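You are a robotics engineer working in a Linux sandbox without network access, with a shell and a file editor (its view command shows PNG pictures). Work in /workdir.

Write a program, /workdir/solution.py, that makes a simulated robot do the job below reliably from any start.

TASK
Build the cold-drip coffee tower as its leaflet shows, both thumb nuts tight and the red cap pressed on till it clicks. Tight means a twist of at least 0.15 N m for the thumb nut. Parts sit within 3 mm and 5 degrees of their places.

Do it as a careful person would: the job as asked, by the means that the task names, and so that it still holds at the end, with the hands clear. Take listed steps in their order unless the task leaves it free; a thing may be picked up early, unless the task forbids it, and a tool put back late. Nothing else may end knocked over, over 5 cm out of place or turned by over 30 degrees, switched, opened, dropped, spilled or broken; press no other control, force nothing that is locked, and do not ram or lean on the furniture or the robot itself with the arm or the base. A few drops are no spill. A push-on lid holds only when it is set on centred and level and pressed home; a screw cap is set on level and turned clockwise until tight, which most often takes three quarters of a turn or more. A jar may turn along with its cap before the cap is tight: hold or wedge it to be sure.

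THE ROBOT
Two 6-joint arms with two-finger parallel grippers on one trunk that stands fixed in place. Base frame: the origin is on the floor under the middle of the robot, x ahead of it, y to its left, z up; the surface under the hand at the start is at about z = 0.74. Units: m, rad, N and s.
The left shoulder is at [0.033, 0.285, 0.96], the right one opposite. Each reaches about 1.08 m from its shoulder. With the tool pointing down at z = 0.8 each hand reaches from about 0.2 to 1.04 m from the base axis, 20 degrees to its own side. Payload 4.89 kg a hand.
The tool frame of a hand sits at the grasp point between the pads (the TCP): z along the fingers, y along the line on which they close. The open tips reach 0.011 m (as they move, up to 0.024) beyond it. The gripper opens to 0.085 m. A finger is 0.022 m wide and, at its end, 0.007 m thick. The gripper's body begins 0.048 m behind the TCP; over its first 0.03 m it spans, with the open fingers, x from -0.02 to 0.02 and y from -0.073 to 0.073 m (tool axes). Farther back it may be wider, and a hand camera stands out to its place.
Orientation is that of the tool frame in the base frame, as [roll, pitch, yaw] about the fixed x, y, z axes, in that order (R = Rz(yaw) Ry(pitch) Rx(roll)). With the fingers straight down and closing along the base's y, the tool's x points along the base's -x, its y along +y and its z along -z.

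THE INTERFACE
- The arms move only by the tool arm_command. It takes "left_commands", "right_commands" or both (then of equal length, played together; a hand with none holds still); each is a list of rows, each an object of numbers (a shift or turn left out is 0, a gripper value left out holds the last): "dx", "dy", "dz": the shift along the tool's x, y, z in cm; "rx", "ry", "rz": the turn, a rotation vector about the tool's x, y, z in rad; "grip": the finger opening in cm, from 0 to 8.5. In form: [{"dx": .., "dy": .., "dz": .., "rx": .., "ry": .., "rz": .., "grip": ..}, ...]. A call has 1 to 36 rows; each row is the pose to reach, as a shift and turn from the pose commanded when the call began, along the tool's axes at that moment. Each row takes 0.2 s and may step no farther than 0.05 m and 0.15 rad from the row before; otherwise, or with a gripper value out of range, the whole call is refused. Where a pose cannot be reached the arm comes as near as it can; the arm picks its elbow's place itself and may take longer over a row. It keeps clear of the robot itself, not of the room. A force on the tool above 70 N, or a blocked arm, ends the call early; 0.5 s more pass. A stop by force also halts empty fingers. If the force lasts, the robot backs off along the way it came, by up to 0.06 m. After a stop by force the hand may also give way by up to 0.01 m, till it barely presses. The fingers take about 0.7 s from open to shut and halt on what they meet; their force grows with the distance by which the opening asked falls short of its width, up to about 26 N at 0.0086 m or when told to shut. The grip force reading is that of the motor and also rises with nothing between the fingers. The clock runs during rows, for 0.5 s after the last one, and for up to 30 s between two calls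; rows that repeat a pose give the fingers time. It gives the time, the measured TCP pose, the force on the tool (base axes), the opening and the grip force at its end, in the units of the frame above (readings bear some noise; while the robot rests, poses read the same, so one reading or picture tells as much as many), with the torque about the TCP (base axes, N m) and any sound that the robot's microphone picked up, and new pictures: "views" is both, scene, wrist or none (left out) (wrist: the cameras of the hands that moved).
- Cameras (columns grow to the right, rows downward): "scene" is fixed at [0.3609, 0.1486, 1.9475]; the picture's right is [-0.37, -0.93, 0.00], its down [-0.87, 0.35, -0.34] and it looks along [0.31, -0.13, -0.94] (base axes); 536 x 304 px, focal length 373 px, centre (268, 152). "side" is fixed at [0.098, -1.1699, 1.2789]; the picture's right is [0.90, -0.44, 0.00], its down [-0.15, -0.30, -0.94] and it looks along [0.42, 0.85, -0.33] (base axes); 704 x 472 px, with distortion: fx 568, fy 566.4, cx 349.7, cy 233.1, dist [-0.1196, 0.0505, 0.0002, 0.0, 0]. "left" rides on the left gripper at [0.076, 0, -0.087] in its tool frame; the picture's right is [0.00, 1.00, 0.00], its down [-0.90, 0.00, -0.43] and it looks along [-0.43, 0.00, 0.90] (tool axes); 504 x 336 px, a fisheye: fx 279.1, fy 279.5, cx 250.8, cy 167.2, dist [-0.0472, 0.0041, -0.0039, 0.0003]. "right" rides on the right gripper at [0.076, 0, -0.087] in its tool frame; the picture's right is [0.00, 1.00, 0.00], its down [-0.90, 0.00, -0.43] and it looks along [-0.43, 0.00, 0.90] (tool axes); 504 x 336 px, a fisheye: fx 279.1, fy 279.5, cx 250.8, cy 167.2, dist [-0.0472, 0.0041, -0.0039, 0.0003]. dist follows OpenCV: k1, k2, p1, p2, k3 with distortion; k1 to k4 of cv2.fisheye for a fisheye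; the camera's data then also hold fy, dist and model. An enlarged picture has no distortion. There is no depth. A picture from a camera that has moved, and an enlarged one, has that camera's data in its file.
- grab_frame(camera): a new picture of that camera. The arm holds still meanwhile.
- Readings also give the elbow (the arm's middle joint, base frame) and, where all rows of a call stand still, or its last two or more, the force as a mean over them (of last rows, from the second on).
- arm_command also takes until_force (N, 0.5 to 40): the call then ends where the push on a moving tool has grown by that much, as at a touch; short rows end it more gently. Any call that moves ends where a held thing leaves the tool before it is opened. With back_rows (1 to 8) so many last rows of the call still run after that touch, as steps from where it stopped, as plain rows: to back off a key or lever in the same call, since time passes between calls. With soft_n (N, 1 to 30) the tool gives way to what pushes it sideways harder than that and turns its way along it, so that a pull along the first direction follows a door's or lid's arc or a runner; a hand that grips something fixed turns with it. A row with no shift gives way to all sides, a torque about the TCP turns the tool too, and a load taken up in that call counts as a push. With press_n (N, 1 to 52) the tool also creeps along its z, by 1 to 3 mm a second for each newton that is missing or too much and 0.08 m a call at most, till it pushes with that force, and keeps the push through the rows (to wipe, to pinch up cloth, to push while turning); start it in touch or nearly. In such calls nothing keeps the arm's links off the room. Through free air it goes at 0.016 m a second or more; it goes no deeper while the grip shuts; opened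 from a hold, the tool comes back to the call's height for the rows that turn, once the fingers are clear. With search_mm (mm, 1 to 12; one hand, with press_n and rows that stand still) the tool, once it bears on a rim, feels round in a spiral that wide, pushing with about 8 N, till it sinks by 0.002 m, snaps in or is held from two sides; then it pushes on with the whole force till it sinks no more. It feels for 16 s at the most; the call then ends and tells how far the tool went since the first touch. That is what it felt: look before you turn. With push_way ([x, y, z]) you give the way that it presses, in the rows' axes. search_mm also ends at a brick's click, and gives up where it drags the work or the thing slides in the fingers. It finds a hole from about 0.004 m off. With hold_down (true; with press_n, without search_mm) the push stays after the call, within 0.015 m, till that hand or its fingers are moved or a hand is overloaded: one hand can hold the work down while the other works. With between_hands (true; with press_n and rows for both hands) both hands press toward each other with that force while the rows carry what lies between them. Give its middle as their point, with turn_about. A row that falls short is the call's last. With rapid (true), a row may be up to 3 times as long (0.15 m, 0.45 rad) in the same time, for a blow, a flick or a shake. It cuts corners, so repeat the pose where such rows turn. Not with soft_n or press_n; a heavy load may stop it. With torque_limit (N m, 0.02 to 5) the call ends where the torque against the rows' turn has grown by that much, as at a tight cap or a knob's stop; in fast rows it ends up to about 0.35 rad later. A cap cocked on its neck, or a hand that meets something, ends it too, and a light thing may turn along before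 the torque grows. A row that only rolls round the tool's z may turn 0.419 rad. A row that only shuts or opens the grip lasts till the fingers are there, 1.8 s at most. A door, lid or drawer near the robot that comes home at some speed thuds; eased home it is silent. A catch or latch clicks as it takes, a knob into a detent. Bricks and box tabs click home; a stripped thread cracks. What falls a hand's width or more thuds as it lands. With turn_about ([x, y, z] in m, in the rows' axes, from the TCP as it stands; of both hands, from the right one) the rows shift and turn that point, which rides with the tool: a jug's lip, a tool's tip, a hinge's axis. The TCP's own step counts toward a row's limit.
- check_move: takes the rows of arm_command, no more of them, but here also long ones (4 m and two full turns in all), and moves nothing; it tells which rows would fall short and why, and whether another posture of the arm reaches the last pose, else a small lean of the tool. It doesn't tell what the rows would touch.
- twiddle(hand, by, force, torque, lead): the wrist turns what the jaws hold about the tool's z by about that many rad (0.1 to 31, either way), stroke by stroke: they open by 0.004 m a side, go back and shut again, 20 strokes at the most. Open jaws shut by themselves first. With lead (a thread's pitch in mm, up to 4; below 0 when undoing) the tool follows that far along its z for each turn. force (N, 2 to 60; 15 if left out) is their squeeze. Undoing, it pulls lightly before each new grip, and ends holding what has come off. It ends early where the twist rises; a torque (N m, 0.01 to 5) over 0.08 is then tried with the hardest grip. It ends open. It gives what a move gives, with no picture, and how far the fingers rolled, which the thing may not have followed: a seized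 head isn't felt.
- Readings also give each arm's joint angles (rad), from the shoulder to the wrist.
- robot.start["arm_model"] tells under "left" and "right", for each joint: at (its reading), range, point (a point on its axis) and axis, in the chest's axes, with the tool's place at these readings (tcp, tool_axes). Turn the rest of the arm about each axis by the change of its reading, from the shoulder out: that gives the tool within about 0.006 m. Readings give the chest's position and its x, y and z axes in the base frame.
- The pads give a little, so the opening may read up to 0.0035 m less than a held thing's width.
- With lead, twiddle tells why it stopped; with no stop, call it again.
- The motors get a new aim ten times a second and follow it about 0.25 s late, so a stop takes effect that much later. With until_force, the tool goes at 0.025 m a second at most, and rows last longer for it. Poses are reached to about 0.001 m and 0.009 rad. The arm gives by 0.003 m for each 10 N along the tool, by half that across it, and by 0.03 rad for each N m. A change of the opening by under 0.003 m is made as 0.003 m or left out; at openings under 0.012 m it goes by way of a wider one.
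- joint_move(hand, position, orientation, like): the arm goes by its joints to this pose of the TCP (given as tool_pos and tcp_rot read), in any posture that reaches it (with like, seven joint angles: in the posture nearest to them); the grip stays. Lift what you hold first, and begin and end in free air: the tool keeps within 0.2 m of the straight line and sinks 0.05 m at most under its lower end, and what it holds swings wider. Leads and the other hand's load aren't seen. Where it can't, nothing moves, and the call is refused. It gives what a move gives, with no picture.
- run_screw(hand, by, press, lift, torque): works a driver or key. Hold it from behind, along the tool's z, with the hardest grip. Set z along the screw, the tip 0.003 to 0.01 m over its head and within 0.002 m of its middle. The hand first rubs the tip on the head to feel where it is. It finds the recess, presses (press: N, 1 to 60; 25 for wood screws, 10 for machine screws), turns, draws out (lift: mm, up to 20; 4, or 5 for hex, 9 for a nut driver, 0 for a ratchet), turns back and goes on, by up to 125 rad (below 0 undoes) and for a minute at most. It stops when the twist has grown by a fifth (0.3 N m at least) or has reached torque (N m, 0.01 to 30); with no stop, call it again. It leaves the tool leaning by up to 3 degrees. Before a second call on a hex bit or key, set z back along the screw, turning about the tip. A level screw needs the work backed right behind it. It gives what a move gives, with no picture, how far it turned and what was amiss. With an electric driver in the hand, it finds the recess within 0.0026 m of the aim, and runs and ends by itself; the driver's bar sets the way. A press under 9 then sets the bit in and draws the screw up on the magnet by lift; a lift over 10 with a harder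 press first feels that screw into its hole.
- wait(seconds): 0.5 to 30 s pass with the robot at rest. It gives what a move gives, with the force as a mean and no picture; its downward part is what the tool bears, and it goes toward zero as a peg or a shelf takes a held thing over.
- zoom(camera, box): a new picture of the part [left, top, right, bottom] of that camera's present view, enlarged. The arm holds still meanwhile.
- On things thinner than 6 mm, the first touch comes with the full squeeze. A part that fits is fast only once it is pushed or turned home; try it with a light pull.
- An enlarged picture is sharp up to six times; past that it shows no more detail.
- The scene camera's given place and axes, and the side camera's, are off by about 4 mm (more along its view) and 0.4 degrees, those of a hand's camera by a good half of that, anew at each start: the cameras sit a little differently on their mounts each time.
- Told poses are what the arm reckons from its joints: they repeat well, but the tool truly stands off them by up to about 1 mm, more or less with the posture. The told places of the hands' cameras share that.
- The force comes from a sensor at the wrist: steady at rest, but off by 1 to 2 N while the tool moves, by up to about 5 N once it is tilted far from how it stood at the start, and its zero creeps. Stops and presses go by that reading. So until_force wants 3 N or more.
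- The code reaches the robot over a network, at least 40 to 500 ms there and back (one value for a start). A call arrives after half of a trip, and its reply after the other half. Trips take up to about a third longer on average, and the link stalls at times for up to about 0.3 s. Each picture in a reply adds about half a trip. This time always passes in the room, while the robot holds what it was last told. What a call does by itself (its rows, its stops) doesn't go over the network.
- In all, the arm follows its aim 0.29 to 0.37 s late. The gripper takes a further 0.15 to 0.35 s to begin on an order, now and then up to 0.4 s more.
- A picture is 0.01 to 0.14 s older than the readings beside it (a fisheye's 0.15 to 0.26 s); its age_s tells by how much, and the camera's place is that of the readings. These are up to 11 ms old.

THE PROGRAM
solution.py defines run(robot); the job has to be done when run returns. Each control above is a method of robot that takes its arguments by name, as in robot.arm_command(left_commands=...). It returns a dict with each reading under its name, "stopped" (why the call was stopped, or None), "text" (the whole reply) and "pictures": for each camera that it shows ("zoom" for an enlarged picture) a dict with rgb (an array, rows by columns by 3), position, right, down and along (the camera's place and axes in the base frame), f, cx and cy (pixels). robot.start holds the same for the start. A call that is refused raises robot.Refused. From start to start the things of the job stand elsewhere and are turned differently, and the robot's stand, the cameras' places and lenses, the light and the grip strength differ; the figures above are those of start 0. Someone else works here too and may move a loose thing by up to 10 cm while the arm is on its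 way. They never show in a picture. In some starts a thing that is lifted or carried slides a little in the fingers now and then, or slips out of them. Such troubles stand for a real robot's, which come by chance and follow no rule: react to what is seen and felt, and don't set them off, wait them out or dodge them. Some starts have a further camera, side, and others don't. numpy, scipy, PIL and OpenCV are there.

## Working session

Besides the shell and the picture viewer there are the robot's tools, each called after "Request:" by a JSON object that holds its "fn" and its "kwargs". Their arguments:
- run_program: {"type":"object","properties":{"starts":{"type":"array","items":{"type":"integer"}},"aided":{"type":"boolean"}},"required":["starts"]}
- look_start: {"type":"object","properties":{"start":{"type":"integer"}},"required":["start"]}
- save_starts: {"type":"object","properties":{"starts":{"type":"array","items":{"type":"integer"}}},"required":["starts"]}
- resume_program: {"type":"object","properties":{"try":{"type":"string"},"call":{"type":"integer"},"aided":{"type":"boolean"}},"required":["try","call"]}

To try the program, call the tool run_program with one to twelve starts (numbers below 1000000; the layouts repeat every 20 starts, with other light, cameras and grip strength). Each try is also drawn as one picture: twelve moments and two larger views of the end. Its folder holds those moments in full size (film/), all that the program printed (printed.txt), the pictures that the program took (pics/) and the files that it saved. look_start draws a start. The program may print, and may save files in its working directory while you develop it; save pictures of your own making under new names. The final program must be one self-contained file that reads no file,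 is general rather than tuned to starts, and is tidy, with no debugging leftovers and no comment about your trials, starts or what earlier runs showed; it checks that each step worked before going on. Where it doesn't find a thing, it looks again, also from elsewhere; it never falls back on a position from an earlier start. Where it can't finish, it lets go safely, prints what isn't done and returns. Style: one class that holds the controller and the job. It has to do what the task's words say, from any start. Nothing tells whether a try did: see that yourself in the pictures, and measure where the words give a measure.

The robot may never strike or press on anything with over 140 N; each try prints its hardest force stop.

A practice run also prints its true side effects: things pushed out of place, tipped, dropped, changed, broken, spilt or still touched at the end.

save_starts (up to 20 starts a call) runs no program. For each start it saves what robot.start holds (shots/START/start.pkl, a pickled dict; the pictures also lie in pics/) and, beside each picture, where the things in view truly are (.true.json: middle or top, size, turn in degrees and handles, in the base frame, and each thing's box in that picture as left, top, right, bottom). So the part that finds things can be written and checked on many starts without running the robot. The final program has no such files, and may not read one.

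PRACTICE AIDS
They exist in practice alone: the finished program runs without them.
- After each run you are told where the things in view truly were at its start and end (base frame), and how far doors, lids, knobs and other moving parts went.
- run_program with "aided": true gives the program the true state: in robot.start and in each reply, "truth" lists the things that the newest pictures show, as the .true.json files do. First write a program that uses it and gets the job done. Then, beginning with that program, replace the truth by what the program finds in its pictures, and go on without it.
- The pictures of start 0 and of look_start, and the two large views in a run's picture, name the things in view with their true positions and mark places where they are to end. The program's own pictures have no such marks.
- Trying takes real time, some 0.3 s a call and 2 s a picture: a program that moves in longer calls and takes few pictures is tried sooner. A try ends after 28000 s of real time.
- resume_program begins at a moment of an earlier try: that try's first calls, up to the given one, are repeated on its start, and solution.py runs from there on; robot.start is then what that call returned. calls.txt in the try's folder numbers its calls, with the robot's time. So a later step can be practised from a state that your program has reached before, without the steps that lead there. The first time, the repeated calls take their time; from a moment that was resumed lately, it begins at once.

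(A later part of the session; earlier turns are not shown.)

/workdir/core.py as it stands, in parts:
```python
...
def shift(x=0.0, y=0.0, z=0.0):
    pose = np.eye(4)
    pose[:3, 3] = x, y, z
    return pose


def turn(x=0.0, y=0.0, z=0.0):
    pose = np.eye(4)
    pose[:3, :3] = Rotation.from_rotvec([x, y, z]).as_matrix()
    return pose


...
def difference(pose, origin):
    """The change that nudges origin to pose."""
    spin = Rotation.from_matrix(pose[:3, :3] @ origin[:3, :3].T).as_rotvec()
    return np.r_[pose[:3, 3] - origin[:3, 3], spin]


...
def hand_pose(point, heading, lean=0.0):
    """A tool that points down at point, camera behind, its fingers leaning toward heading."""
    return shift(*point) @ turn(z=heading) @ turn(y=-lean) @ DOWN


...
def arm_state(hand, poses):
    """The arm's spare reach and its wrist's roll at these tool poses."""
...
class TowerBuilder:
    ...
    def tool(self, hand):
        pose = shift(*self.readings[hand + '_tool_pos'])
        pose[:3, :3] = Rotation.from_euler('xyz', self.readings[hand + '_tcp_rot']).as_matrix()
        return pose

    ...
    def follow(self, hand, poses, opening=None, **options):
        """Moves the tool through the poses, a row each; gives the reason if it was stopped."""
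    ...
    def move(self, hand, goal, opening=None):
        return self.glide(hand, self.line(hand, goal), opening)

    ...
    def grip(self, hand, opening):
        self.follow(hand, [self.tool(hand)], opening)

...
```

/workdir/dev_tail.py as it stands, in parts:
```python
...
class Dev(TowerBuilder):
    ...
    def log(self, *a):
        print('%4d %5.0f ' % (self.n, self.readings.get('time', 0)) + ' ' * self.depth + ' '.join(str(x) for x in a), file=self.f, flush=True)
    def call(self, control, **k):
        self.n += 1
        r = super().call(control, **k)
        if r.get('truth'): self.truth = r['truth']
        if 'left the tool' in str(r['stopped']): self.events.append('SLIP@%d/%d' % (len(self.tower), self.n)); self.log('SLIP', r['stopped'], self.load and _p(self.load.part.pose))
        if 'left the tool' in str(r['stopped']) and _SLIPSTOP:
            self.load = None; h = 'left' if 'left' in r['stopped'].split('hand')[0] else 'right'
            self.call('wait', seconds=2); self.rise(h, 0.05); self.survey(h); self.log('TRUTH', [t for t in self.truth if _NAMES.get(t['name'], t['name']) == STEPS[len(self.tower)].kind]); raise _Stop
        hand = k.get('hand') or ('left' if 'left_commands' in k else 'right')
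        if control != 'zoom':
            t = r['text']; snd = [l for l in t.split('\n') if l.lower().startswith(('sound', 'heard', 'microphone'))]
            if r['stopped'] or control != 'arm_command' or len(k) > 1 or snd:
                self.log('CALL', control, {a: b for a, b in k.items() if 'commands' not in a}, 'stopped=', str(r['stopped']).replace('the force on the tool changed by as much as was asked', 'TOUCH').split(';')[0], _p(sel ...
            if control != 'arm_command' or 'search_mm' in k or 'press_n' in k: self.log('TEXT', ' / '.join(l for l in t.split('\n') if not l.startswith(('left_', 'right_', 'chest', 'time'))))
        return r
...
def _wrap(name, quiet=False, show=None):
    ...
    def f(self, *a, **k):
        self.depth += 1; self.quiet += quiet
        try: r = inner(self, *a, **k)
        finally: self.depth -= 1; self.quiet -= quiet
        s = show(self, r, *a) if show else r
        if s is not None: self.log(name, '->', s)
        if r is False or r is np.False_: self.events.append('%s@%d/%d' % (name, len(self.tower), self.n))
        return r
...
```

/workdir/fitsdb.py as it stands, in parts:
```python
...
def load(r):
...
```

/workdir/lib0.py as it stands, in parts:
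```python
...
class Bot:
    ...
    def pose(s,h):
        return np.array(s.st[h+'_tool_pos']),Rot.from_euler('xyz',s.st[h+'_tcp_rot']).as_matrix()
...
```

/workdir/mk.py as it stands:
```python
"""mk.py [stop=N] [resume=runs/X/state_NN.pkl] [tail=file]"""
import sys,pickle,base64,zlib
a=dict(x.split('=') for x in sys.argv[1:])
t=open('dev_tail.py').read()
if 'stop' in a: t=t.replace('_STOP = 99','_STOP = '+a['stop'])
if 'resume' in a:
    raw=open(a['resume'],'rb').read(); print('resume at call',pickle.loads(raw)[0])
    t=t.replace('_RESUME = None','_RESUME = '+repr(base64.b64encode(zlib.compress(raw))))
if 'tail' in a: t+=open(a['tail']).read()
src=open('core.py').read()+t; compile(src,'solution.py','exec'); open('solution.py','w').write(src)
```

View /workdir/runs/014_start10/film.png

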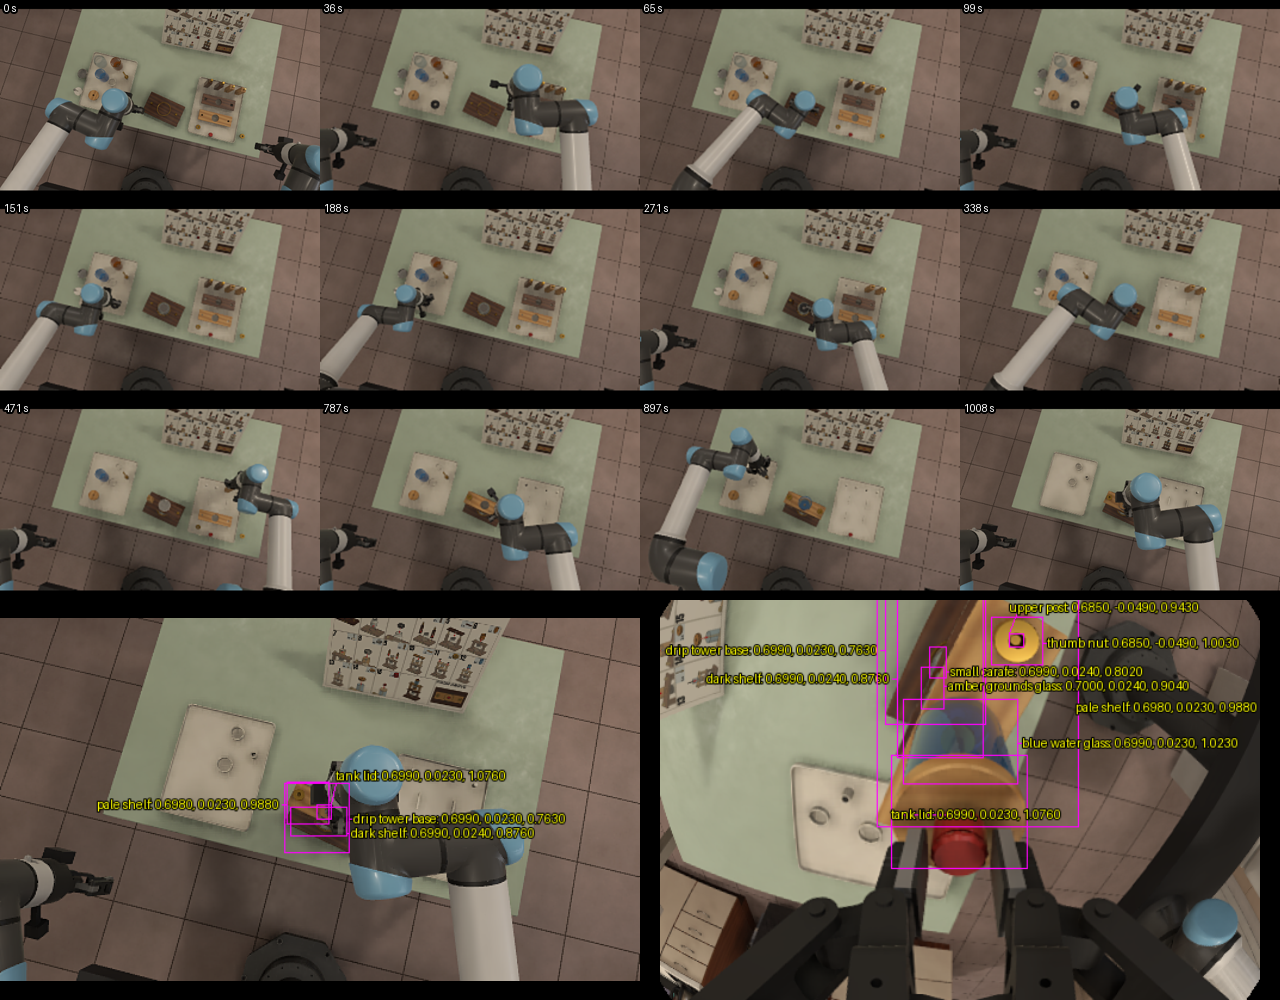

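```bash
cd /workdir; python - <<'E'
import pickle,numpy as np
for r in ('014_start10','014_start13'):
    F=pickle.load(open(f'runs/{r}/fits.pkl','rb'))
    print(r)
    for f in F:
        if f['placed'] and ('post' in f['kind'] or 'shelf' in f['kind'] or f['kind']=='base') or f['kind']=='nut':
            h=np.degrees(np.arctan2(f['pose'][1,0],f['pose'][0,0]))
            print(f['n'],f['kind'],'%.1f'%(h%90),[(t['centre'],t.get('yaw'),t.get('tilt')) for t in f['truth']])
E
```

```text
014_start10
78 base 78.9 [([0.699, 0.023, 0.763], -101.0, 0)]
79 base 78.9 [([0.699, 0.023, 0.763], -101.0, 0)]
124 base 78.9 [([0.699, 0.023, 0.763], -101.0, 0)]
148 base 78.6 [([0.699, 0.023, 0.763], -101.0, 0)]
149 base 78.6 [([0.699, 0.023, 0.763], -101.0, 0)]
171 base 78.6 [([0.699, 0.023, 0.763], -101.0, 0)]
172 base 78.6 [([0.699, 0.023, 0.763], -101.0, 0)]
194 base 78.5 [([0.699, 0.023, 0.763], -101.0, 0)]
195 lower post 78.2 [([0.685, -0.049, 0.833], -101.0, 0), ([0.714, 0.096, 0.833], 169.0, 0)]
196 lower post 78.5 [([0.685, -0.049, 0.833], -101.0, 0), ([0.714, 0.096, 0.833], 169.0, 0)]
220 dark shelf 79.0 [([0.699, 0.024, 0.876], -101.0, 0)]
221 dark shelf 79.0 [([0.699, 0.024, 0.876], -101.0, 0)]
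243 dark shelf 79.0 [([0.699, 0.024, 0.876], -101.0, 0)]
266 dark shelf 78.9 [([0.699, 0.024, 0.876], -101.0, 0)]
290 dark shelf 78.6 [([0.699, 0.024, 0.876], -101.0, 0)]
291 lower post 78.7 [([0.685, -0.049, 0.833], -101.0, 0), ([0.714, 0.096, 0.833], 169.0, 0)]
314 dark shelf 77.6 [([0.699, 0.024, 0.876], -101.0, 0)]
315 lower post 78.6 [([0.685, -0.049, 0.833], -101.0, 0), ([0.714, 0.096, 0.833], 169.0, 0)]
338 dark shelf 78.7 [([0.699, 0.024, 0.876], -101.0, 0)]
339 upper post 77.8 [([0.685, -0.049, 0.944], -102.0, 0), ([0.713, 0.096, 0.943], -102.0, 0)]
340 upper post 77.4 [([0.685, -0.049, 0.944], -102.0, 0), ([0.713, 0.096, 0.943], -102.0, 0)]
351 nut 15.0 [([0.648, -0.185, 0.752], -90.0, 0)]
351 nut 15.1 [([0.648, -0.185, 0.752], -90.0, 0)]
355 nut 15.1 [([0.648, -0.185, 0.752], -90.0, 0)]
358 nut 15.2 [([0.648, -0.185, 0.752], -90.0, 0)]
360 nut 15.1 [([0.648, -0.185, 0.752], -90.0, 0)]
363 pale shelf 79.1 [([0.699, 0.024, 0.988], -101.0, 0)]
364 upper post 78.1 [([0.685, -0.049, 0.944], -102.0, 0), ([0.713, 0.096, 0.943], -102.0, 0)]
367 nut 33.5 [([0.648, -0.185, 0.752], -90.0, 0)]
374 nut 33.9 [([0.648, -0.185, 0.752], -90.0, 0)]
377 nut 15.1 [([0.648, -0.185, 0.752], -90.0, 0)]
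377 nut 15.0 [([0.648, -0.185, 0.752], -90.0, 0)]
380 nut 15.0 [([0.648, -0.185, 0.752], -90.0, 0)]
383 nut 15.1 [([0.648, -0.185, 0.752], -90.0, 0)]
385 nut 15.1 [([0.648, -0.185, 0.752], -99.0, 1)]
388 pale shelf 79.0 [([0.699, 0.024, 0.988], -101.0, 0)]
389 upper post 76.7 [([0.685, -0.049, 0.944], -102.0, 0), ([0.714, 0.096, 0.943], -107.0, 0)]
392 nut 18.8 [([0.684, -0.049, 1.032], -95.0, 1)]
399 nut 18.3 [([0.685, -0.049, 1.003], 116.0, 0)]
412 pale shelf 78.6 [([0.698, 0.023, 0.988], -101.0, 0)]
413 pale shelf 78.7 [([0.698, 0.023, 0.988], -101.0, 0)]
435 pale shelf 78.7 [([0.698, 0.023, 0.988], -101.0, 0)]
461 pale shelf 78.7 [([0.698, 0.023, 0.988], -101.0, 0)]
486 pale shelf 78.5 [([0.698, 0.023, 0.988], -101.0, 0)]
014_start13
78 base 35.8 [([0.572, 0.112, 0.763], -54.0, 0)]
79 base 35.8 [([0.572, 0.112, 0.763], -54.0, 0)]
102 base 36.0 [([0.572, 0.112, 0.763], -54.0, 0)]
125 base 35.6 [([0.572, 0.112, 0.763], -54.0, 0)]
126 base 35.5 [([0.572, 0.112, 0.763], -54.0, 0)]
148 base 35.6 [([0.572, 0.112, 0.763], -54.0, 0)]
149 base 35.6 [([0.572, 0.112, 0.763], -54.0, 0)]
172 base 35.6 [([0.572, 0.112, 0.763], -54.0, 0)]
173 lower post 35.7 [([0.528, 0.172, 0.833], -144.0, 0), ([0.615, 0.051, 0.833], -144.0, 0)]
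174 lower post 35.5 [([0.528, 0.172, 0.833], -144.0, 0), ([0.615, 0.051, 0.833], -144.0, 0)]
198 dark shelf 35.7 [([0.572, 0.112, 0.876], 125.0, 0)]
199 dark shelf 35.7 [([0.572, 0.112, 0.876], 125.0, 0)]
222 dark shelf 35.7 [([0.572, 0.112, 0.876], 125.0, 0)]
269 dark shelf 35.7 [([0.572, 0.112, 0.876], 125.0, 0)]
292 dark shelf 35.6 [([0.572, 0.112, 0.876], 125.0, 0)]
293 lower post 35.8 [([0.528, 0.172, 0.833], -144.0, 0), ([0.615, 0.051, 0.833], -144.0, 0)]
316 dark shelf 35.7 [([0.572, 0.112, 0.876], 126.0, 0)]
317 lower post 35.9 [([0.528, 0.172, 0.833], -144.0, 0), ([0.615, 0.051, 0.833], -144.0, 0)]
339 dark shelf 35.5 [([0.572, 0.112, 0.876], 126.0, 0)]
340 upper post 36.5 [([0.529, 0.172, 0.943], -143.0, 0), ([0.615, 0.052, 0.943], -54.0, 0)]
341 upper post 36.2 [([0.529, 0.172, 0.943], -143.0, 0), ([0.615, 0.052, 0.943], -54.0, 0)]
351 nut 14.9 [([0.497, -0.099, 0.752], -55.0, 0)]
351 nut 14.9 [([0.497, -0.099, 0.752], -55.0, 0)]
354 nut 14.9 [([0.497, -0.099, 0.752], -55.0, 0)]
357 nut 15.0 [([0.497, -0.099, 0.752], -55.0, 0)]
359 nut 14.9 [([0.497, -0.099, 0.752], -55.0, 0)]
363 pale shelf 35.4 [([0.572, 0.111, 0.988], -54.0, 0)]
364 upper post 36.8 [([0.529, 0.172, 0.943], -143.0, 0), ([0.615, 0.052, 0.943], -54.0, 0)]
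367 nut 35.4 [([0.497, -0.099, 0.752], -55.0, 0)]
374 nut 35.4 [([0.497, -0.099, 0.752], -55.0, 0)]
376 nut 14.9 [([0.497, -0.099, 0.752], -55.0, 0)]
376 nut 14.9 [([0.497, -0.099, 0.752], -55.0, 0)]
379 nut 14.8 [([0.497, -0.099, 0.752], -55.0, 0)]
382 nut 14.9 [([0.497, -0.099, 0.752], -55.0, 0)]
384 nut 14.8 [([0.497, -0.099, 0.752], -54.0, 0)]
387 pale shelf 35.3 [([0.572, 0.112, 0.988], -54.0, 0)]
388 upper post 35.5 [([0.529, 0.172, 0.943], -150.0, 0), ([0.615, 0.052, 0.943], -54.0, 0)]
391 nut 35.7 [([0.614, 0.051, 1.034], -33.0, 2)]
398 nut 35.2 [([0.615, 0.052, 1.003], 170.0, 0)]
411 pale shelf 35.9 [([0.572, 0.112, 0.988], -54.0, 0)]
412 pale shelf 35.8 [([0.572, 0.112, 0.988], -54.0, 0)]
435 pale shelf 35.8 [([0.572, 0.112, 0.988], -54.0, 0)]
```

```bash
cd /workdir; sed -i "s/if r is False or r is np.False_: self.events/if name != 'travel' and (r is False or r is np.False_): self.events/" dev_tail.py
cat > x1.py <<'E'

def _build(self):
    h='right'
    def tr(tag):
        self.call('grab_frame',camera='right')
        self.log(tag,[(t['name'],t['centre'],t['yaw']) for t in self.truth if 'post' in t['name'] or 'nut' in t['name'] or 'shelf' in t['name']])
    nut=self.tower[13]
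    self.move(h, shift(z=-0.03)@self.tool(h))
    for i in range(4):
        r=self.call('twiddle',hand=h,by=25.0,lead=1.25,torque=0.25)
        self.log('FULL',r['text'].replace('\n',' / '), {k:v for k,v in r.items() if not k.startswith(('left_','right_','chest')) and k not in ('truth','text','pictures')})
        tr('after twiddle')
        if r['stopped'] or len(r['text'].split('\n'))>len(self.robot.start['text'].split('\n'))+2 and 'tight' in r['text']: break
    self.grip(h,0)
    for i in range(8):
        self.follow(h,[self.tool(h)@turn(z=-0.005*(k+1)) for k in range(4)])
        r=self.call('wait',seconds=0.5)
        self.log('back',i,r['right_tcp_rot'],r['right_torque'])
        if i%2: tr('back')
    self.grip(h,0.035)
    tr('open')
    for i in range(1):
        r=self.call('twiddle',hand=h,by=3.0,lead=1.25,torque=0.25)
        tr('after twiddle')
Dev.build=_build
E
python mk.py resume=runs/014_start10/state_14.pkl tail=x1.py
```

```text
resume at call 399
```

Request:
{"fn": "resume_program", "kwargs": {"try": "runs/014_start10", "call": 399, "aided": true}}

```text
start 10: the program ran to its end; ended at 892 s after 3 calls; force stops 0; side effects: none; picture: runs/015_start10/film.png
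truly, at the start (base frame, m): drip tower base middle [0.699, 0.023, 0.763], turned -101.0 degrees; small carafe middle [0.875, 0.437, 0.784], turned -90.0 degrees; drip collar middle [0.66, 0.295, 0.753], turned -90.0 degrees; lower post middle [0.89, -0.18, 0.815], turned -90.0 degrees; upper post middle [0.89, -0.3, 0.805], turned -90.0 degrees; lower post middle [0.89, -0.24, 0.815], turned -90.0 degrees; upper post middle [0.89, -0.36, 0.805], turned -90.0 degrees; dark shelf middle [0.81, -0.265, 0.758], turned -90.0 degrees; pale shelf middle [0.718, -0.265, 0.758], turned -90.0 degrees; amber grounds glass middle [0.878, 0.335, 0.788], turned -90.0 degrees; stone filter middle [0.684, 0.524, 0.769], turned -150.0 degrees; drip spreader middle [0.787, 0.522, 0.753], turned -57.0 degrees; blue water glass middle [0.794, 0.394, 0.795], turned 1.0 degrees; drip valve middle [0.825, 0.27, 0.809], turned -90.0 degrees; tank lid middle [0.682, 0.427, 0.753], turned -6.0 degrees; thumb nut middle [0.648, -0.185, 0.752], turned -90.0 degrees
truly, at the end (base frame, m): drip tower base middle [0.699, 0.023, 0.763], turned -101.0 degrees; small carafe middle [0.699, 0.024, 0.802], turned -131.0 degrees; drip collar middle [0.698, 0.023, 0.843], turned -144.0 degrees; lower post middle [0.685, -0.049, 0.833], turned -104.0 degrees; upper post middle [0.685, -0.049, 0.943], turned -107.0 degrees; lower post middle [0.713, 0.096, 0.833], turned 168.0 degrees; upper post middle [0.713, 0.096, 0.943], turned -102.0 degrees; dark shelf middle [0.699, 0.024, 0.876], turned -101.0 degrees; pale shelf middle [0.698, 0.023, 0.988], turned -101.0 degrees; amber grounds glass middle [0.7, 0.023, 0.904], turned -116.0 degrees; stone filter middle [0.7, 0.023, 0.915], turned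 169.0 degrees; drip spreader middle [0.7, 0.024, 0.951], turned -98.0 degrees; blue water glass middle [0.794, 0.394, 0.795], turned 1.0 degrees; drip valve middle [0.825, 0.27, 0.809], turned -90.0 degrees; tank lid middle [0.682, 0.427, 0.753], turned -6.0 degrees; thumb nut middle [0.685, -0.049, 1.002], turned -124.0 degrees
: b for a, b in k.items() if 'commands' not in a}, 'stopped=', str(r['stopped']).replace('the force on the tool changed by as much as was asked', 'TOUCH').split(';')[0], _p(self.tool(hand)), 'F', np.array(r[hand + '_wrist_force']), 'T', r[hand + '_torque'], 'w %.1f' % (self.opening(hand) * 1e3), snd or '')
                                                                                                                                                                                                                                             ~^^^^^^^^^^^^^^^^^^^^^^^
KeyError: 'right_wrist_force'

steps 14 real 102
```

```bash
cd /workdir; sed -i "s/if control != 'zoom':/if control not in ('zoom', 'grab_frame'):/" dev_tail.py; cat runs/015_start10/log.txt | cut -c1-900 | head; python mk.py resume=runs/014_start10/state_14.pkl tail=x1.py
```

```text
 401   891 CALL twiddle {'hand': 'right', 'by': 25.0, 'lead': 1.25, 'torque': 0.25} stopped= the twist at the wrist rose to the torque asked for (684.2 -49.8 1030.9 t1.5) F [-0.6  0.  -0.1] T [-0.02, -0.07, 0.0] w 36.3 
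 401   891 TEXT fingers rolled: 4.328 / strokes: 4 / stopped: the twist at the wrist rose to the torque asked for
 401   891 FULL time: 891.4 / left_tool_pos: [0.4492, 0.4497, 1.1015] / left_tcp_rot: [3.136, -0.005, -3.138] / left_wrist_force: [0.3, 0.3, 0.2] / left_mean force: [0.32, 0.27, 0.14] / left_torque: [-0.06, 0.03, 0.01] / left_grip_width: 0.0853 / left_grasp_force: 0.0 / left_joint angles: [-0.422, -0.295, 0.0, 1.923, 1.627, 1.576, -0.419] / left_elbow: [-0.0501, 0.363, 1.3668] / right_tool_pos: [0.6842, -0.0498, 1.0309] / right_tcp_rot: [-3.138, 0.026, -2.586] / right_wrist_force: [-0.6, 0.0, -0.1] / right_mean force: [-0.43, 0.09, -0.17] / right_torque: [-0.02, -0.07, 0.0] / right_grip_width: 0.0363 / right_grasp_force: 0.0 / right_joint angles: [0.349, 0.541, 0.0, 1.169, 1.737, 1.569, -0.206] / right_elbow: [0.2631, -0.3388, 1.3239] / chest position: [0.0, 0.0001, 0.96] / chest axes: [[1.0, 0.0, 0.0], [0.0, 1.0, 0.0], [0.0, 0.0, 1.0]] / fingers rolled: 4.328 / strokes: 4 / stopped: the
 402   891 Traceback (most recent call last):
  File "solution.py", line 1094, in run
    try: b.build()
         ~~~~~~~^^
  File "solution.py", line 1111, in _build
    tr('after twiddle')
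    ~~^^^^^^^^^^^^^^^^^
resume at call 399
```

Request:
{"fn": "resume_program", "kwargs": {"try": "runs/014_start10", "call": 399, "aided": true}}

```text
start 10: the program ran to its end; ended at 918 s after 28 calls; force stops 0; side effects: none; picture: runs/016_start10/film.png
truly, at the start (base frame, m): drip tower base middle [0.699, 0.023, 0.763], turned -101.0 degrees; small carafe middle [0.875, 0.437, 0.784], turned -90.0 degrees; drip collar middle [0.66, 0.295, 0.753], turned -90.0 degrees; lower post middle [0.89, -0.18, 0.815], turned -90.0 degrees; upper post middle [0.89, -0.3, 0.805], turned -90.0 degrees; lower post middle [0.89, -0.24, 0.815], turned -90.0 degrees; upper post middle [0.89, -0.36, 0.805], turned -90.0 degrees; dark shelf middle [0.81, -0.265, 0.758], turned -90.0 degrees; pale shelf middle [0.718, -0.265, 0.758], turned -90.0 degrees; amber grounds glass middle [0.878, 0.335, 0.788], turned -90.0 degrees; stone filter middle [0.684, 0.524, 0.769], turned -150.0 degrees; drip spreader middle [0.787, 0.522, 0.753], turned -57.0 degrees; blue water glass middle [0.794, 0.394, 0.795], turned 1.0 degrees; drip valve middle [0.825, 0.27, 0.809], turned -90.0 degrees; tank lid middle [0.682, 0.427, 0.753], turned -6.0 degrees; thumb nut middle [0.648, -0.185, 0.752], turned -90.0 degrees
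truly, at the end (base frame, m): drip tower base middle [0.699, 0.023, 0.763], turned -101.0 degrees; small carafe middle [0.699, 0.024, 0.802], turned -131.0 degrees; drip collar middle [0.698, 0.023, 0.843], turned -144.0 degrees; lower post middle [0.686, -0.049, 0.833], turned -103.0 degrees; upper post middle [0.688, -0.05, 0.944], turned -105.0 degrees; lower post middle [0.714, 0.096, 0.833], turned 168.0 degrees; upper post middle [0.714, 0.096, 0.944], turned -103.0 degrees; dark shelf middle [0.7, 0.023, 0.876], turned -100.0 degrees; pale shelf middle [0.701, 0.022, 0.988], turned -99.0 degrees; amber grounds glass middle [0.701, 0.023, 0.904], turned -115.0 degrees; drip spreader middle [0.702, 0.023, 0.951], turned -98.0 degrees; blue water glass middle [0.794, 0.394, 0.795], turned 1.0 degrees; drip valve middle [0.825, 0.27, 0.809], turned -90.0 degrees; tank lid middle [0.682, 0.427, 0.753], turned -6.0 degrees; thumb nut middle [0.69, -0.051, 1.002], turned -120.0 degrees; thumb nut middle [0.714, 0.096, 1.003], turned 128.0 degrees
steps 14 real 200
```

```bash
cd /workdir; cat runs/016_start10/log.txt | grep -v FULL | sed -e "s/'//g" -e 's/(dark shelf[^)]*)//; s/(pale shelf[^)]*)//' | cut -c1-400
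```

```text
 401   891 CALL twiddle {hand: right, by: 25.0, lead: 1.25, torque: 0.25} stopped= the twist at the wrist rose to the torque asked for (684.2 -49.9 1030.7 t1.5) F [-0.6  0.  -0.1] T [-0.02, -0.07, 0.0] w 36.3 
 401   891 TEXT fingers rolled: 4.328 / strokes: 4 / stopped: the twist at the wrist rose to the torque asked for
 402   891 after twiddle [(lower post, [0.685, -0.049, 0.833], -104.0), (upper post, [0.685, -0.049, 0.943], -107.0), (lower post, [0.713, 0.096, 0.833], 168.0), (upper post, [0.713, 0.096, 0.943], -102.0), , , (thumb nut, [0.685, -0.049, 1.002], -124.0), (thumb nut, [0.713, 0.096, 1.003], 128.0)]
 403   893 grip -> 24.4 asked 0.0 force 40.0
 405   895 CALL wait {seconds: 0.5} stopped= None (684.2 -49.8 1030.7 t1.6) F [-0.1  0.  -0.2] T [-0.02, 0.01, 0.0] w 23.9 
 405   895 TEXT 
 405   895 back 0 [-3.136, 0.027, -2.569] [-0.02, 0.01, 0.0]
 407   898 CALL wait {seconds: 0.5} stopped= None (684.2 -49.9 1030.8 t1.5) F [ 0.3  0.1 -0.4] T [-0.04, 0.03, -0.06] w 23.9 
 407   898 TEXT 
 407   898 back 1 [-3.138, 0.026, -2.55] [-0.04, 0.03, -0.06]
 408   898 back [(lower post, [0.685, -0.049, 0.833], -104.0), (upper post, [0.685, -0.049, 0.944], -106.0), (lower post, [0.713, 0.096, 0.833], 168.0), (upper post, [0.712, 0.096, 0.944], -102.0), , , (thumb nut, [0.685, -0.049, 1.002], -123.0), (thumb nut, [0.712, 0.096, 1.003], 128.0)]
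 410   901 CALL wait {seconds: 0.5} stopped= None (684.3 -49.9 1030.9 t1.5) F [ 0.1  0.  -0.7] T [-0.02, -0.01, -0.04] w 23.9 
 410   901 TEXT 
 410   901 back 2 [-3.138, 0.026, -2.532] [-0.02, -0.01, -0.04]
 412   903 CALL wait {seconds: 0.5} stopped= None (684.3 -50.0 1031.2 t1.6) F [-0.3  0.  -0.2] T [0.01, -0.04, -0.06] w 23.9 
 412   903 TEXT 
 412   903 back 3 [-3.138, 0.028, -2.51] [0.01, -0.04, -0.06]
 413   903 back [(lower post, [0.685, -0.049, 0.833], -104.0), (upper post, [0.685, -0.049, 0.944], -104.0), (lower post, [0.712, 0.096, 0.833], 169.0), (upper post, [0.709, 0.097, 0.944], -102.0), , , (thumb nut, [0.685, -0.049, 1.002], -121.0), (thumb nut, [0.707, 0.097, 1.003], 129.0)]
 415   906 CALL wait {seconds: 0.5} stopped= None (684.4 -50.2 1031.2 t1.6) F [0.2 0.  0.6] T [-0.03, 0.02, -0.11] w 23.9 
 415   906 TEXT 
 415   906 back 4 [-3.139, 0.028, -2.489] [-0.03, 0.02, -0.11]
 417   909 CALL wait {seconds: 0.5} stopped= None (684.4 -50.4 1031.1 t1.7) F [-0.4 -0.8  2.4] T [0.07, -0.05, -0.16] w 23.9 
 417   909 TEXT 
 417   909 back 5 [-3.14, 0.029, -2.473] [0.07, -0.05, -0.16]
 418   909 back [(lower post, [0.685, -0.049, 0.833], -104.0), (upper post, [0.685, -0.049, 0.944], -103.0), (lower post, [0.712, 0.097, 0.833], 169.0), (upper post, [0.707, 0.097, 0.944], -101.0), , , (thumb nut, [0.685, -0.05, 1.002], -119.0), (thumb nut, [0.704, 0.097, 1.004], 129.0)]
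 420   911 CALL wait {seconds: 0.5} stopped= None (684.2 -50.3 1031.1 t1.8) F [ 0.1 -0.5  2.4] T [0.02, -0.03, -0.19] w 23.9 
 420   911 TEXT 
 420   911 back 6 [-3.135, 0.03, -2.457] [0.02, -0.03, -0.19]
 422   914 CALL wait {seconds: 0.5} stopped= None (684.4 -50.7 1031.2 t1.9) F [ 0.4 -0.7  2.3] T [0.04, -0.01, -0.22] w 23.9 
 422   914 TEXT 
 422   914 back 7 [-3.135, 0.032, -2.438] [0.04, -0.01, -0.22]
 423   914 back [(lower post, [0.685, -0.049, 0.833], -103.0), (upper post, [0.686, -0.05, 0.944], -103.0), (lower post, [0.712, 0.097, 0.833], 169.0), (upper post, [0.706, 0.097, 0.945], -101.0), , , (thumb nut, [0.685, -0.05, 1.002], -118.0), (thumb nut, [0.703, 0.097, 1.004], 129.0)]
 424   915 grip -> 35.3 asked 35.0 force 0.0
 425   915 open [(lower post, [0.685, -0.049, 0.833], -104.0), (upper post, [0.685, -0.049, 0.943], -107.0), (lower post, [0.714, 0.096, 0.833], 169.0), (upper post, [0.714, 0.096, 0.943], -103.0), , , (thumb nut, [0.685, -0.049, 1.002], -122.0), (thumb nut, [0.714, 0.096, 1.003], 127.0)]
 426   918 CALL twiddle {hand: right, by: 3.0, lead: 1.25, torque: 0.25} stopped= the grip shut on nothing (683.6 -50.0 1035.0 t1.8) F [-0.1  0.9  1.3] T [0.01, 0.07, -0.01] w 0.0 
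 426   918 TEXT fingers rolled: 0.0 / strokes: 0 / stopped: the grip shut on nothing
 427   918 after twiddle [(lower post, [0.686, -0.049, 0.833], -103.0), (upper post, [0.688, -0.05, 0.944], -105.0), (lower post, [0.714, 0.096, 0.833], 168.0), (upper post, [0.714, 0.096, 0.944], -103.0), , , (thumb nut, [0.69, -0.051, 1.002], -120.0), (thumb nut, [0.714, 0.096, 1.003], 128.0)]
```

```bash
cd /workdir; cat > x1.py <<'E'

def _build(self):
    h='right'
    def tr(tag):
        self.call('grab_frame',camera='right')
        self.log(tag,[(t['name'][:7],t['centre'],t['yaw']) for t in self.truth if ('post' in t['name'] or 'nut' in t['name']) and t['centre'][1]<0 or 'pale' in t['name']])
    nut=self.tower[13]
    self.move(h, shift(z=-0.0345)@self.tool(h))
    r=self.call('twiddle',hand=h,by=25.0,lead=1.25)
    tr('after twiddle')
    self.grip(h,0)
    for i in range(3):
        self.follow(h,[self.tool(h)@turn(z=-0.05*(k+1)) for k in range(3)])
        self.log('T',self.readings['right_torque'])
        tr('back')
    self.follow(h,[self.tool(h)@turn(z=0.05*(k+1)) for k in range(2)])
    tr('fwd')
    self.follow(h,[self.tool(h)]*8,press_n=15,hold_down=True)
    tr('pressed')
    self.follow(h,[self.tool(h)@turn(z=0.05*(k+1)) for k in range(22)],press_n=15,torque_limit=0.2)
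    tr('turned')
    self.grip(h,0.035)
    tr('open')
    r=self.call('twiddle',hand=h,by=3.0,lead=1.25,torque=0.25)
    tr('after twiddle')
Dev.build=_build
E
python mk.py resume=runs/014_start10/state_14.pkl tail=x1.py
```

```text
resume at call 399
```

Request:
{"fn": "resume_program", "kwargs": {"try": "runs/014_start10", "call": 399, "aided": true}}

```text
start 10: the program ran to its end; ended at 933 s after 20 calls; force stops 0; side effects: none; picture: runs/017_start10/film.png
truly, at the start (base frame, m): drip tower base middle [0.699, 0.023, 0.763], turned -101.0 degrees; small carafe middle [0.875, 0.437, 0.784], turned -90.0 degrees; drip collar middle [0.66, 0.295, 0.753], turned -90.0 degrees; lower post middle [0.89, -0.18, 0.815], turned -90.0 degrees; upper post middle [0.89, -0.3, 0.805], turned -90.0 degrees; lower post middle [0.89, -0.24, 0.815], turned -90.0 degrees; upper post middle [0.89, -0.36, 0.805], turned -90.0 degrees; dark shelf middle [0.81, -0.265, 0.758], turned -90.0 degrees; pale shelf middle [0.718, -0.265, 0.758], turned -90.0 degrees; amber grounds glass middle [0.878, 0.335, 0.788], turned -90.0 degrees; stone filter middle [0.684, 0.524, 0.769], turned -150.0 degrees; drip spreader middle [0.787, 0.522, 0.753], turned -57.0 degrees; blue water glass middle [0.794, 0.394, 0.795], turned 1.0 degrees; drip valve middle [0.825, 0.27, 0.809], turned -90.0 degrees; tank lid middle [0.682, 0.427, 0.753], turned -6.0 degrees; thumb nut middle [0.648, -0.185, 0.752], turned -90.0 degrees
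truly, at the end (base frame, m): drip tower base middle [0.699, 0.023, 0.763], turned -101.0 degrees; small carafe middle [0.699, 0.023, 0.802], turned -131.0 degrees; drip collar middle [0.698, 0.023, 0.843], turned -144.0 degrees; lower post middle [0.685, -0.049, 0.833], turned -104.0 degrees; upper post middle [0.685, -0.049, 0.943], turned -107.0 degrees; lower post middle [0.713, 0.096, 0.833], turned 168.0 degrees; upper post middle [0.713, 0.096, 0.943], turned -102.0 degrees; dark shelf middle [0.699, 0.023, 0.876], turned -101.0 degrees; pale shelf middle [0.698, 0.023, 0.988], turned -101.0 degrees; amber grounds glass middle [0.699, 0.023, 0.904], turned -116.0 degrees; drip spreader middle [0.699, 0.024, 0.951], turned -98.0 degrees; blue water glass middle [0.794, 0.394, 0.795], turned 1.0 degrees; drip valve middle [0.825, 0.27, 0.809], turned -90.0 degrees; tank lid middle [0.682, 0.427, 0.753], turned -6.0 degrees; thumb nut middle [0.685, -0.049, 1.002], turned -118.0 degrees; thumb nut middle [0.713, 0.096, 1.003], turned 128.0 degrees
steps 14 real 220
```

```bash
cd /workdir; cat runs/017_start10/log.txt | grep -v FULL | sed -e "s/'//g" | cut -c1-300
```

```text
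 401   908 CALL twiddle {hand: right, by: 25.0, lead: 1.25} stopped= it turns too hard, or the strokes slip, at about 0.70 N m (682.9 -49.4 1026.9 t1.7) F [0.  0.2 0.1] T [-0.02, -0.01, 0.03] w 36.7 
 401   908 TEXT fingers rolled: 4.73 / strokes: 6 / stopped: it turns too hard, or the strokes slip, at about 0.70 N m
 402   908 after twiddle [(lower p, [0.685, -0.049, 0.833], -104.0), (upper p, [0.685, -0.049, 0.943], -107.0), (pale sh, [0.698, 0.023, 0.988], -101.0), (thumb n, [0.685, -0.049, 1.002], -123.0)]
 403   910 grip -> 24.8 asked 0.0 force 38.9
 404   911 T [-0.2, -0.04, -0.09]
 405   911 back [(lower p, [0.685, -0.049, 0.833], -104.0), (upper p, [0.684, -0.049, 0.944], -104.0), (pale sh, [0.694, 0.023, 0.989], -98.0), (thumb n, [0.684, -0.049, 1.002], -121.0)]
 406   912 T [-0.02, 0.03, -0.48]
 407   912 back [(lower p, [0.686, -0.05, 0.833], -103.0), (upper p, [0.685, -0.05, 0.944], -102.0), (pale sh, [0.692, 0.023, 0.989], -97.0), (thumb n, [0.684, -0.05, 1.003], -116.0)]
 408   914 T [-0.09, 0.06, -0.27]
 409   914 back [(lower p, [0.686, -0.049, 0.833], -103.0), (upper p, [0.685, -0.05, 0.944], -102.0), (pale sh, [0.692, 0.023, 0.989], -97.0), (thumb n, [0.684, -0.05, 1.003], -107.0)]
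 411   915 fwd [(lower p, [0.685, -0.049, 0.833], -104.0), (upper p, [0.684, -0.049, 0.944], -107.0), (pale sh, [0.698, 0.023, 0.989], -101.0), (thumb n, [0.684, -0.05, 1.002], -111.0)]
 412   918 CALL arm_command {press_n: 15, hold_down: True} stopped= None (683.7 -49.2 1026.7 t1.9) F [-0.5 -0.4 15. ] T [-0.04, -0.03, -0.06] w 23.9 
 412   918 TEXT right joints allow a turn about the tools z of: [5.061, -0.873]
 413   918 pressed [(lower p, [0.685, -0.049, 0.833], -104.0), (upper p, [0.685, -0.049, 0.943], -106.0), (pale sh, [0.698, 0.023, 0.988], -101.0), (thumb n, [0.685, -0.049, 1.002], -111.0)]
 414   919 CALL arm_command {press_n: 15, torque_limit: 0.2} stopped= stopped in row 3 (right hand): the torque grew by the amount asked (683.3 -49.5 1026.3 t1.9) F [0.3 0.6 0.3] T [-0.08, -0.03, 0.0] w 23.9 
 414   919 TEXT right joints allow a turn about the tools z of: [5.061, -1.047] / stopped in row 3 (right hand): the torque grew by the amount asked; the commanded pose is now the measured one
 415   919 turned [(lower p, [0.685, -0.049, 0.833], -104.0), (upper p, [0.684, -0.049, 0.944], -106.0), (pale sh, [0.697, 0.023, 0.988], -101.0), (thumb n, [0.684, -0.05, 1.002], -111.0)]
 416   920 grip -> 35.3 asked 35.0 force 0.0
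 417   920 open [(lower p, [0.685, -0.049, 0.833], -104.0), (upper p, [0.685, -0.049, 0.943], -107.0), (pale sh, [0.698, 0.023, 0.988], -101.0), (thumb n, [0.685, -0.049, 1.002], -112.0)]
 418   933 CALL twiddle {hand: right, by: 3.0, lead: 1.25, torque: 0.25} stopped= the twist at the wrist rose to the torque asked for (683.1 -49.4 1026.5 t1.7) F [0.3 0.6 0. ] T [-0.08, 0.04, 0.01] w 36.3 
 418   933 TEXT fingers rolled: 0.017 / strokes: 2 / stopped: the twist at the wrist rose to the torque asked for
 419   933 after twiddle [(lower p, [0.685, -0.049, 0.833], -104.0), (upper p, [0.685, -0.049, 0.943], -107.0), (pale sh, [0.698, 0.023, 0.988], -101.0), (thumb n, [0.685, -0.049, 1.002], -118.0)]
```

```bash
cd /workdir; cat > x1.py <<'E'

def _build(self):
    h='right'
    def tr(tag):
        self.call('grab_frame',camera='right')
        self.log(tag,[(t['name'][:7],t['centre'],t['yaw']) for t in self.truth if ('post' in t['name'] or 'nut' in t['name']) and t['centre'][1]<0 or 'pale' in t['name']])
    nut=self.tower[13]
    self.move(h, shift(z=-0.0345)@self.tool(h))
    self.log('roll',arm_state(h,self.tool(h))[1])
    self.move(h,self.tool(h)@turn(z=-0.5))
    tr('start')
    self.grip(h,0)
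    tr('gripped')
    for i in range(3):
        self.follow(h,[self.tool(h)@turn(z=-0.05*(k+1)) for k in range(1)])
        self.log('T',self.readings['right_torque'])
        tr('back')
    self.follow(h,[self.tool(h)]*8,press_n=15,hold_down=True)
    tr('pressed')
    for i in range(6):
        s=self.follow(h,[self.tool(h)@turn(z=0.1*(k+1)) for k in range(9)],press_n=15,torque_limit=0.2,hold_down=True)
        tr('turned')
        if s: break
    self.grip(h,0.035)
    tr('open')
    r=self.call('twiddle',hand=h,by=3.0,lead=1.25,torque=0.25)
    tr('after twiddle')
Dev.build=_build
E
python mk.py resume=runs/014_start10/state_14.pkl tail=x1.py
```

```text
resume at call 399
```

Request:
{"fn": "resume_program", "kwargs": {"try": "runs/014_start10", "call": 399, "aided": true}}

```text
start 10: the program ran to its end; ended at 899 s after 29 calls; force stops 0; side effects: none; picture: runs/018_start10/film.png
truly, at the start (base frame, m): drip tower base middle [0.699, 0.023, 0.763], turned -101.0 degrees; small carafe middle [0.875, 0.437, 0.784], turned -90.0 degrees; drip collar middle [0.66, 0.295, 0.753], turned -90.0 degrees; lower post middle [0.89, -0.18, 0.815], turned -90.0 degrees; upper post middle [0.89, -0.3, 0.805], turned -90.0 degrees; lower post middle [0.89, -0.24, 0.815], turned -90.0 degrees; upper post middle [0.89, -0.36, 0.805], turned -90.0 degrees; dark shelf middle [0.81, -0.265, 0.758], turned -90.0 degrees; pale shelf middle [0.718, -0.265, 0.758], turned -90.0 degrees; amber grounds glass middle [0.878, 0.335, 0.788], turned -90.0 degrees; stone filter middle [0.684, 0.524, 0.769], turned -150.0 degrees; drip spreader middle [0.787, 0.522, 0.753], turned -57.0 degrees; blue water glass middle [0.794, 0.394, 0.795],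 turned 1.0 degrees; drip valve middle [0.825, 0.27, 0.809], turned -90.0 degrees; tank lid middle [0.682, 0.427, 0.753], turned -6.0 degrees; thumb nut middle [0.648, -0.185, 0.752], turned -90.0 degrees
truly, at the end (base frame, m): drip tower base middle [0.699, 0.023, 0.763], turned -101.0 degrees; small carafe middle [0.699, 0.023, 0.802], turned -131.0 degrees; drip collar middle [0.698, 0.023, 0.843], turned -144.0 degrees; lower post middle [0.685, -0.049, 0.833], turned -104.0 degrees; upper post middle [0.685, -0.049, 0.943], turned -105.0 degrees; lower post middle [0.713, 0.096, 0.833], turned 168.0 degrees; upper post middle [0.714, 0.096, 0.943], turned -102.0 degrees; dark shelf middle [0.699, 0.023, 0.876], turned -101.0 degrees; pale shelf middle [0.698, 0.024, 0.988], turned -101.0 degrees; amber grounds glass middle [0.7, 0.023, 0.904], turned -116.0 degrees; drip spreader middle [0.699, 0.024, 0.951], turned -98.0 degrees; blue water glass middle [0.794, 0.394, 0.795], turned 1.0 degrees; drip valve middle [0.825, 0.27, 0.809], turned -90.0 degrees; tank lid middle [0.682, 0.427, 0.753], turned -6.0 degrees; thumb nut middle [0.685, -0.049, 1.002], turned -113.0 degrees; thumb nut middle [0.714, 0.096, 1.003], turned 128.0 degrees
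steps 14 real 132
```

```bash
cd /workdir; cat runs/018_start10/log.txt | grep -v FULL | sed -e "s/'//g" | cut -c1-300
```

```text
 400   855 roll 2.6496485366288924
 402   857 start [(lower p, [0.685, -0.049, 0.833], -104.0), (upper p, [0.685, -0.049, 0.943], -107.0), (pale sh, [0.698, 0.023, 0.988], -101.0), (thumb n, [0.685, -0.049, 1.003], 116.0)]
 403   858 grip -> 26.0 asked 0.0 force 40.0
 404   858 gripped [(lower p, [0.685, -0.049, 0.833], -104.0), (upper p, [0.685, -0.049, 0.943], -107.0), (pale sh, [0.698, 0.023, 0.988], -101.0), (thumb n, [0.685, -0.049, 1.003], 116.0)]
 405   859 T [0.02, 0.01, 0.01]
 406   859 back [(lower p, [0.685, -0.049, 0.833], -104.0), (upper p, [0.685, -0.049, 0.943], -104.0), (pale sh, [0.698, 0.023, 0.988], -101.0), (thumb n, [0.685, -0.049, 1.003], 120.0)]
 407   860 T [-0.01, 0.01, 0.01]
 408   860 back [(lower p, [0.685, -0.049, 0.833], -104.0), (upper p, [0.685, -0.049, 0.943], -101.0), (pale sh, [0.698, 0.023, 0.988], -101.0), (thumb n, [0.685, -0.049, 1.003], 122.0)]
 409   862 T [-0.02, 0.12, -0.02]
 410   862 back [(lower p, [0.685, -0.049, 0.833], -104.0), (upper p, [0.685, -0.049, 0.943], -101.0), (pale sh, [0.698, 0.023, 0.988], -101.0), (thumb n, [0.685, -0.049, 1.003], 125.0)]
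 411   864 CALL arm_command {press_n: 15, hold_down: True} stopped= None (684.4 -49.6 1025.2 t1.6) F [-0.5 -0.3 15.8] T [-0.04, 0.17, 0.03] w 25.6 
 411   864 TEXT right joints allow a turn about the tools z of: [1.047, -5.061]
 412   864 pressed [(lower p, [0.685, -0.049, 0.833], -104.0), (upper p, [0.685, -0.049, 0.943], -101.0), (pale sh, [0.698, 0.023, 0.988], -101.0), (thumb n, [0.685, -0.049, 1.003], 123.0)]
 413   867 CALL arm_command {press_n: 15, torque_limit: 0.2, hold_down: True} stopped= None (684.1 -49.8 1022.6 t1.5) F [ 0.3  0.3 11.7] T [0.05, 0.01, -0.02] w 24.4 
 413   867 TEXT right joints allow a turn about the tools z of: [0.0, -5.934]
 414   867 turned [(lower p, [0.685, -0.049, 0.833], -104.0), (upper p, [0.685, -0.049, 0.943], -106.0), (pale sh, [0.698, 0.023, 0.988], -101.0), (thumb n, [0.684, -0.049, 1.002], 54.0)]
 415   868 CALL arm_command {press_n: 15, torque_limit: 0.2, hold_down: True} stopped= None (684.6 -49.9 1022.4 t1.4) F [-0.5  0.6 15. ] T [0.07, 0.0, 0.05] w 23.9 
 415   868 TEXT right hand out of reach, approached as far as the arm can: row 2 (row 2: joint 6 at its end (1 is at the shoulder); short by 0.0 m and 0.035 rad) / right joints allow a turn about the tools z of: [0.0, -6.109]
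 416   868 turned [(lower p, [0.685, -0.049, 0.833], -104.0), (upper p, [0.685, -0.049, 0.943], -106.0), (pale sh, [0.699, 0.022, 0.988], -101.0), (thumb n, [0.685, -0.05, 1.002], 46.0)]
 417   869 CALL arm_command {press_n: 15, torque_limit: 0.2, hold_down: True} stopped= None (685.2 -51.3 1022.5 t1.8) F [-1.2  2.1 15.6] T [0.06, 0.12, 0.03] w 23.9 
 417   869 TEXT right hand out of reach, approached as far as the arm can: row 1 (row 1: joint 6 at its end (1 is at the shoulder); short by 0.0 m and 0.087 rad) / right joints allow a turn about the tools z of: [0.0, -6.109]
 418   869 turned [(lower p, [0.685, -0.049, 0.833], -104.0), (upper p, [0.686, -0.05, 0.943], -106.0), (pale sh, [0.699, 0.022, 0.988], -101.0), (thumb n, [0.686, -0.051, 1.002], 46.0)]
 419   870 CALL arm_command {press_n: 15, torque_limit: 0.2, hold_down: True} stopped= None (685.2 -51.4 1022.5 t1.8) F [-1.1  2.1 15. ] T [0.1, 0.1, 0.04] w 23.9 
 419   870 TEXT right hand out of reach, approached as far as the arm can: row 1 (row 1: joint 6 at its end (1 is at the shoulder); short by 0.0 m and 0.105 rad) / right joints allow a turn about the tools z of: [0.0, -6.109]
 420   870 turned [(lower p, [0.685, -0.049, 0.833], -104.0), (upper p, [0.686, -0.05, 0.943], -106.0), (pale sh, [0.699, 0.022, 0.988], -101.0), (thumb n, [0.686, -0.051, 1.002], 46.0)]
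 421   871 CALL arm_command {press_n: 15, torque_limit: 0.2, hold_down: True} stopped= None (685.3 -51.4 1022.5 t1.8) F [-0.9  1.8 15.2] T [0.14, 0.13, 0.04] w 23.9 
 421   871 TEXT right hand out of reach, approached as far as the arm can: row 1 (row 1: joint 6 at its end (1 is at the shoulder); short by 0.0 m and 0.105 rad) / right joints allow a turn about the tools z of: [0.0, -6.109]
 422   871 turned [(lower p, [0.685, -0.049, 0.833], -104.0), (upper p, [0.686, -0.05, 0.943], -106.0), (pale sh, [0.699, 0.022, 0.988], -101.0), (thumb n, [0.686, -0.051, 1.002], 46.0)]
 423   872 CALL arm_command {press_n: 15, torque_limit: 0.2, hold_down: True} stopped= None (685.3 -51.4 1022.5 t1.8) F [-1.   2.1 15.1] T [0.09, 0.1, 0.04] w 23.9 
 423   872 TEXT right hand out of reach, approached as far as the arm can: row 1 (row 1: joint 6 at its end (1 is at the shoulder); short by 0.0 m and 0.105 rad) / right joints allow a turn about the tools z of: [0.0, -6.109]
 424   872 turned [(lower p, [0.685, -0.049, 0.833], -104.0), (upper p, [0.686, -0.05, 0.943], -106.0), (pale sh, [0.699, 0.022, 0.988], -101.0), (thumb n, [0.686, -0.051, 1.002], 46.0)]
 425   874 grip -> 35.3 asked 35.0 force 0.3
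 426   874 open [(lower p, [0.685, -0.049, 0.833], -104.0), (upper p, [0.685, -0.049, 0.943], -106.0), (pale sh, [0.699, 0.024, 0.988], -102.0), (thumb n, [0.685, -0.049, 1.002], 46.0)]
 427   899 CALL twiddle {hand: right, by: 3.0, lead: 1.25, torque: 0.25} stopped= the twist at the wrist rose to the torque asked for (684.3 -53.2 1018.9 t0.7) F [ 0.2 -0.3 -0.2] T [0.04, 0.04, 0.01] w 35.9 
 427   899 TEXT fingers rolled: 2.094 / strokes: 3 / stopped: the twist at the wrist rose to the torque asked for
 428   899 after twiddle [(lower p, [0.685, -0.049, 0.833], -104.0), (upper p, [0.685, -0.049, 0.943], -105.0), (pale sh, [0.698, 0.024, 0.988], -101.0), (thumb n, [0.685, -0.049, 1.002], -113.0)]
```

```bash
cd /workdir; cat > x1.py <<'E'

def _build(self):
    h='right'
    def tr(tag):
        self.call('grab_frame',camera='right')
        self.log(tag,[(t['name'][:7],t['centre'],t['yaw']) for t in self.truth if ('post' in t['name'] or 'nut' in t['name']) and t['centre'][1]<0 or 'pale' in t['name']])
    nut=self.tower[13]
    home=hand_pose([0.685,-0.049,1.024],0)
    self.move(h, shift(z=0.03)@home)
    self.move(h, home)
    r=self.call('twiddle',hand=h,by=25.0,lead=1.25,torque=0.2)
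    tr('after twiddle')
    B=self.tower[0].pose[:3,:3]
    for off in ([0,0,0],[0,0.004,0],[0,0.007,0],[0.005,0,0],[-0.005,0,0],[0,-0.004,0]):
        self.log('--- offset',off)
        self.move(h,home,0.036)
        self.grip(h,0)
        self.follow(h,[home@turn(z=-0.1*(k+1)) for k in range(10)])
        tr('back')
        at=shift(*(B@off))@home@turn(z=-1)
        self.move(h,at)
        self.log('F',self.readings['right_wrist_force'])
        s=self.follow(h,[at@turn(z=0.04*(k+1)) for k in range(36)],torque_limit=0.25)
        self.log('turned by',np.degrees(difference(self.tool(h),home)[5]))
        tr('turned')
        self.move(h,shift(*(-B@off))@self.tool(h))
        self.grip(h,0.036)
        tr('open')
    r=self.call('twiddle',hand=h,by=3.0,lead=1.25,torque=0.2)
    tr('after twiddle')
Dev.build=_build
E
python mk.py resume=runs/014_start10/state_14.pkl tail=x1.py
```

```text
resume at call 399
```

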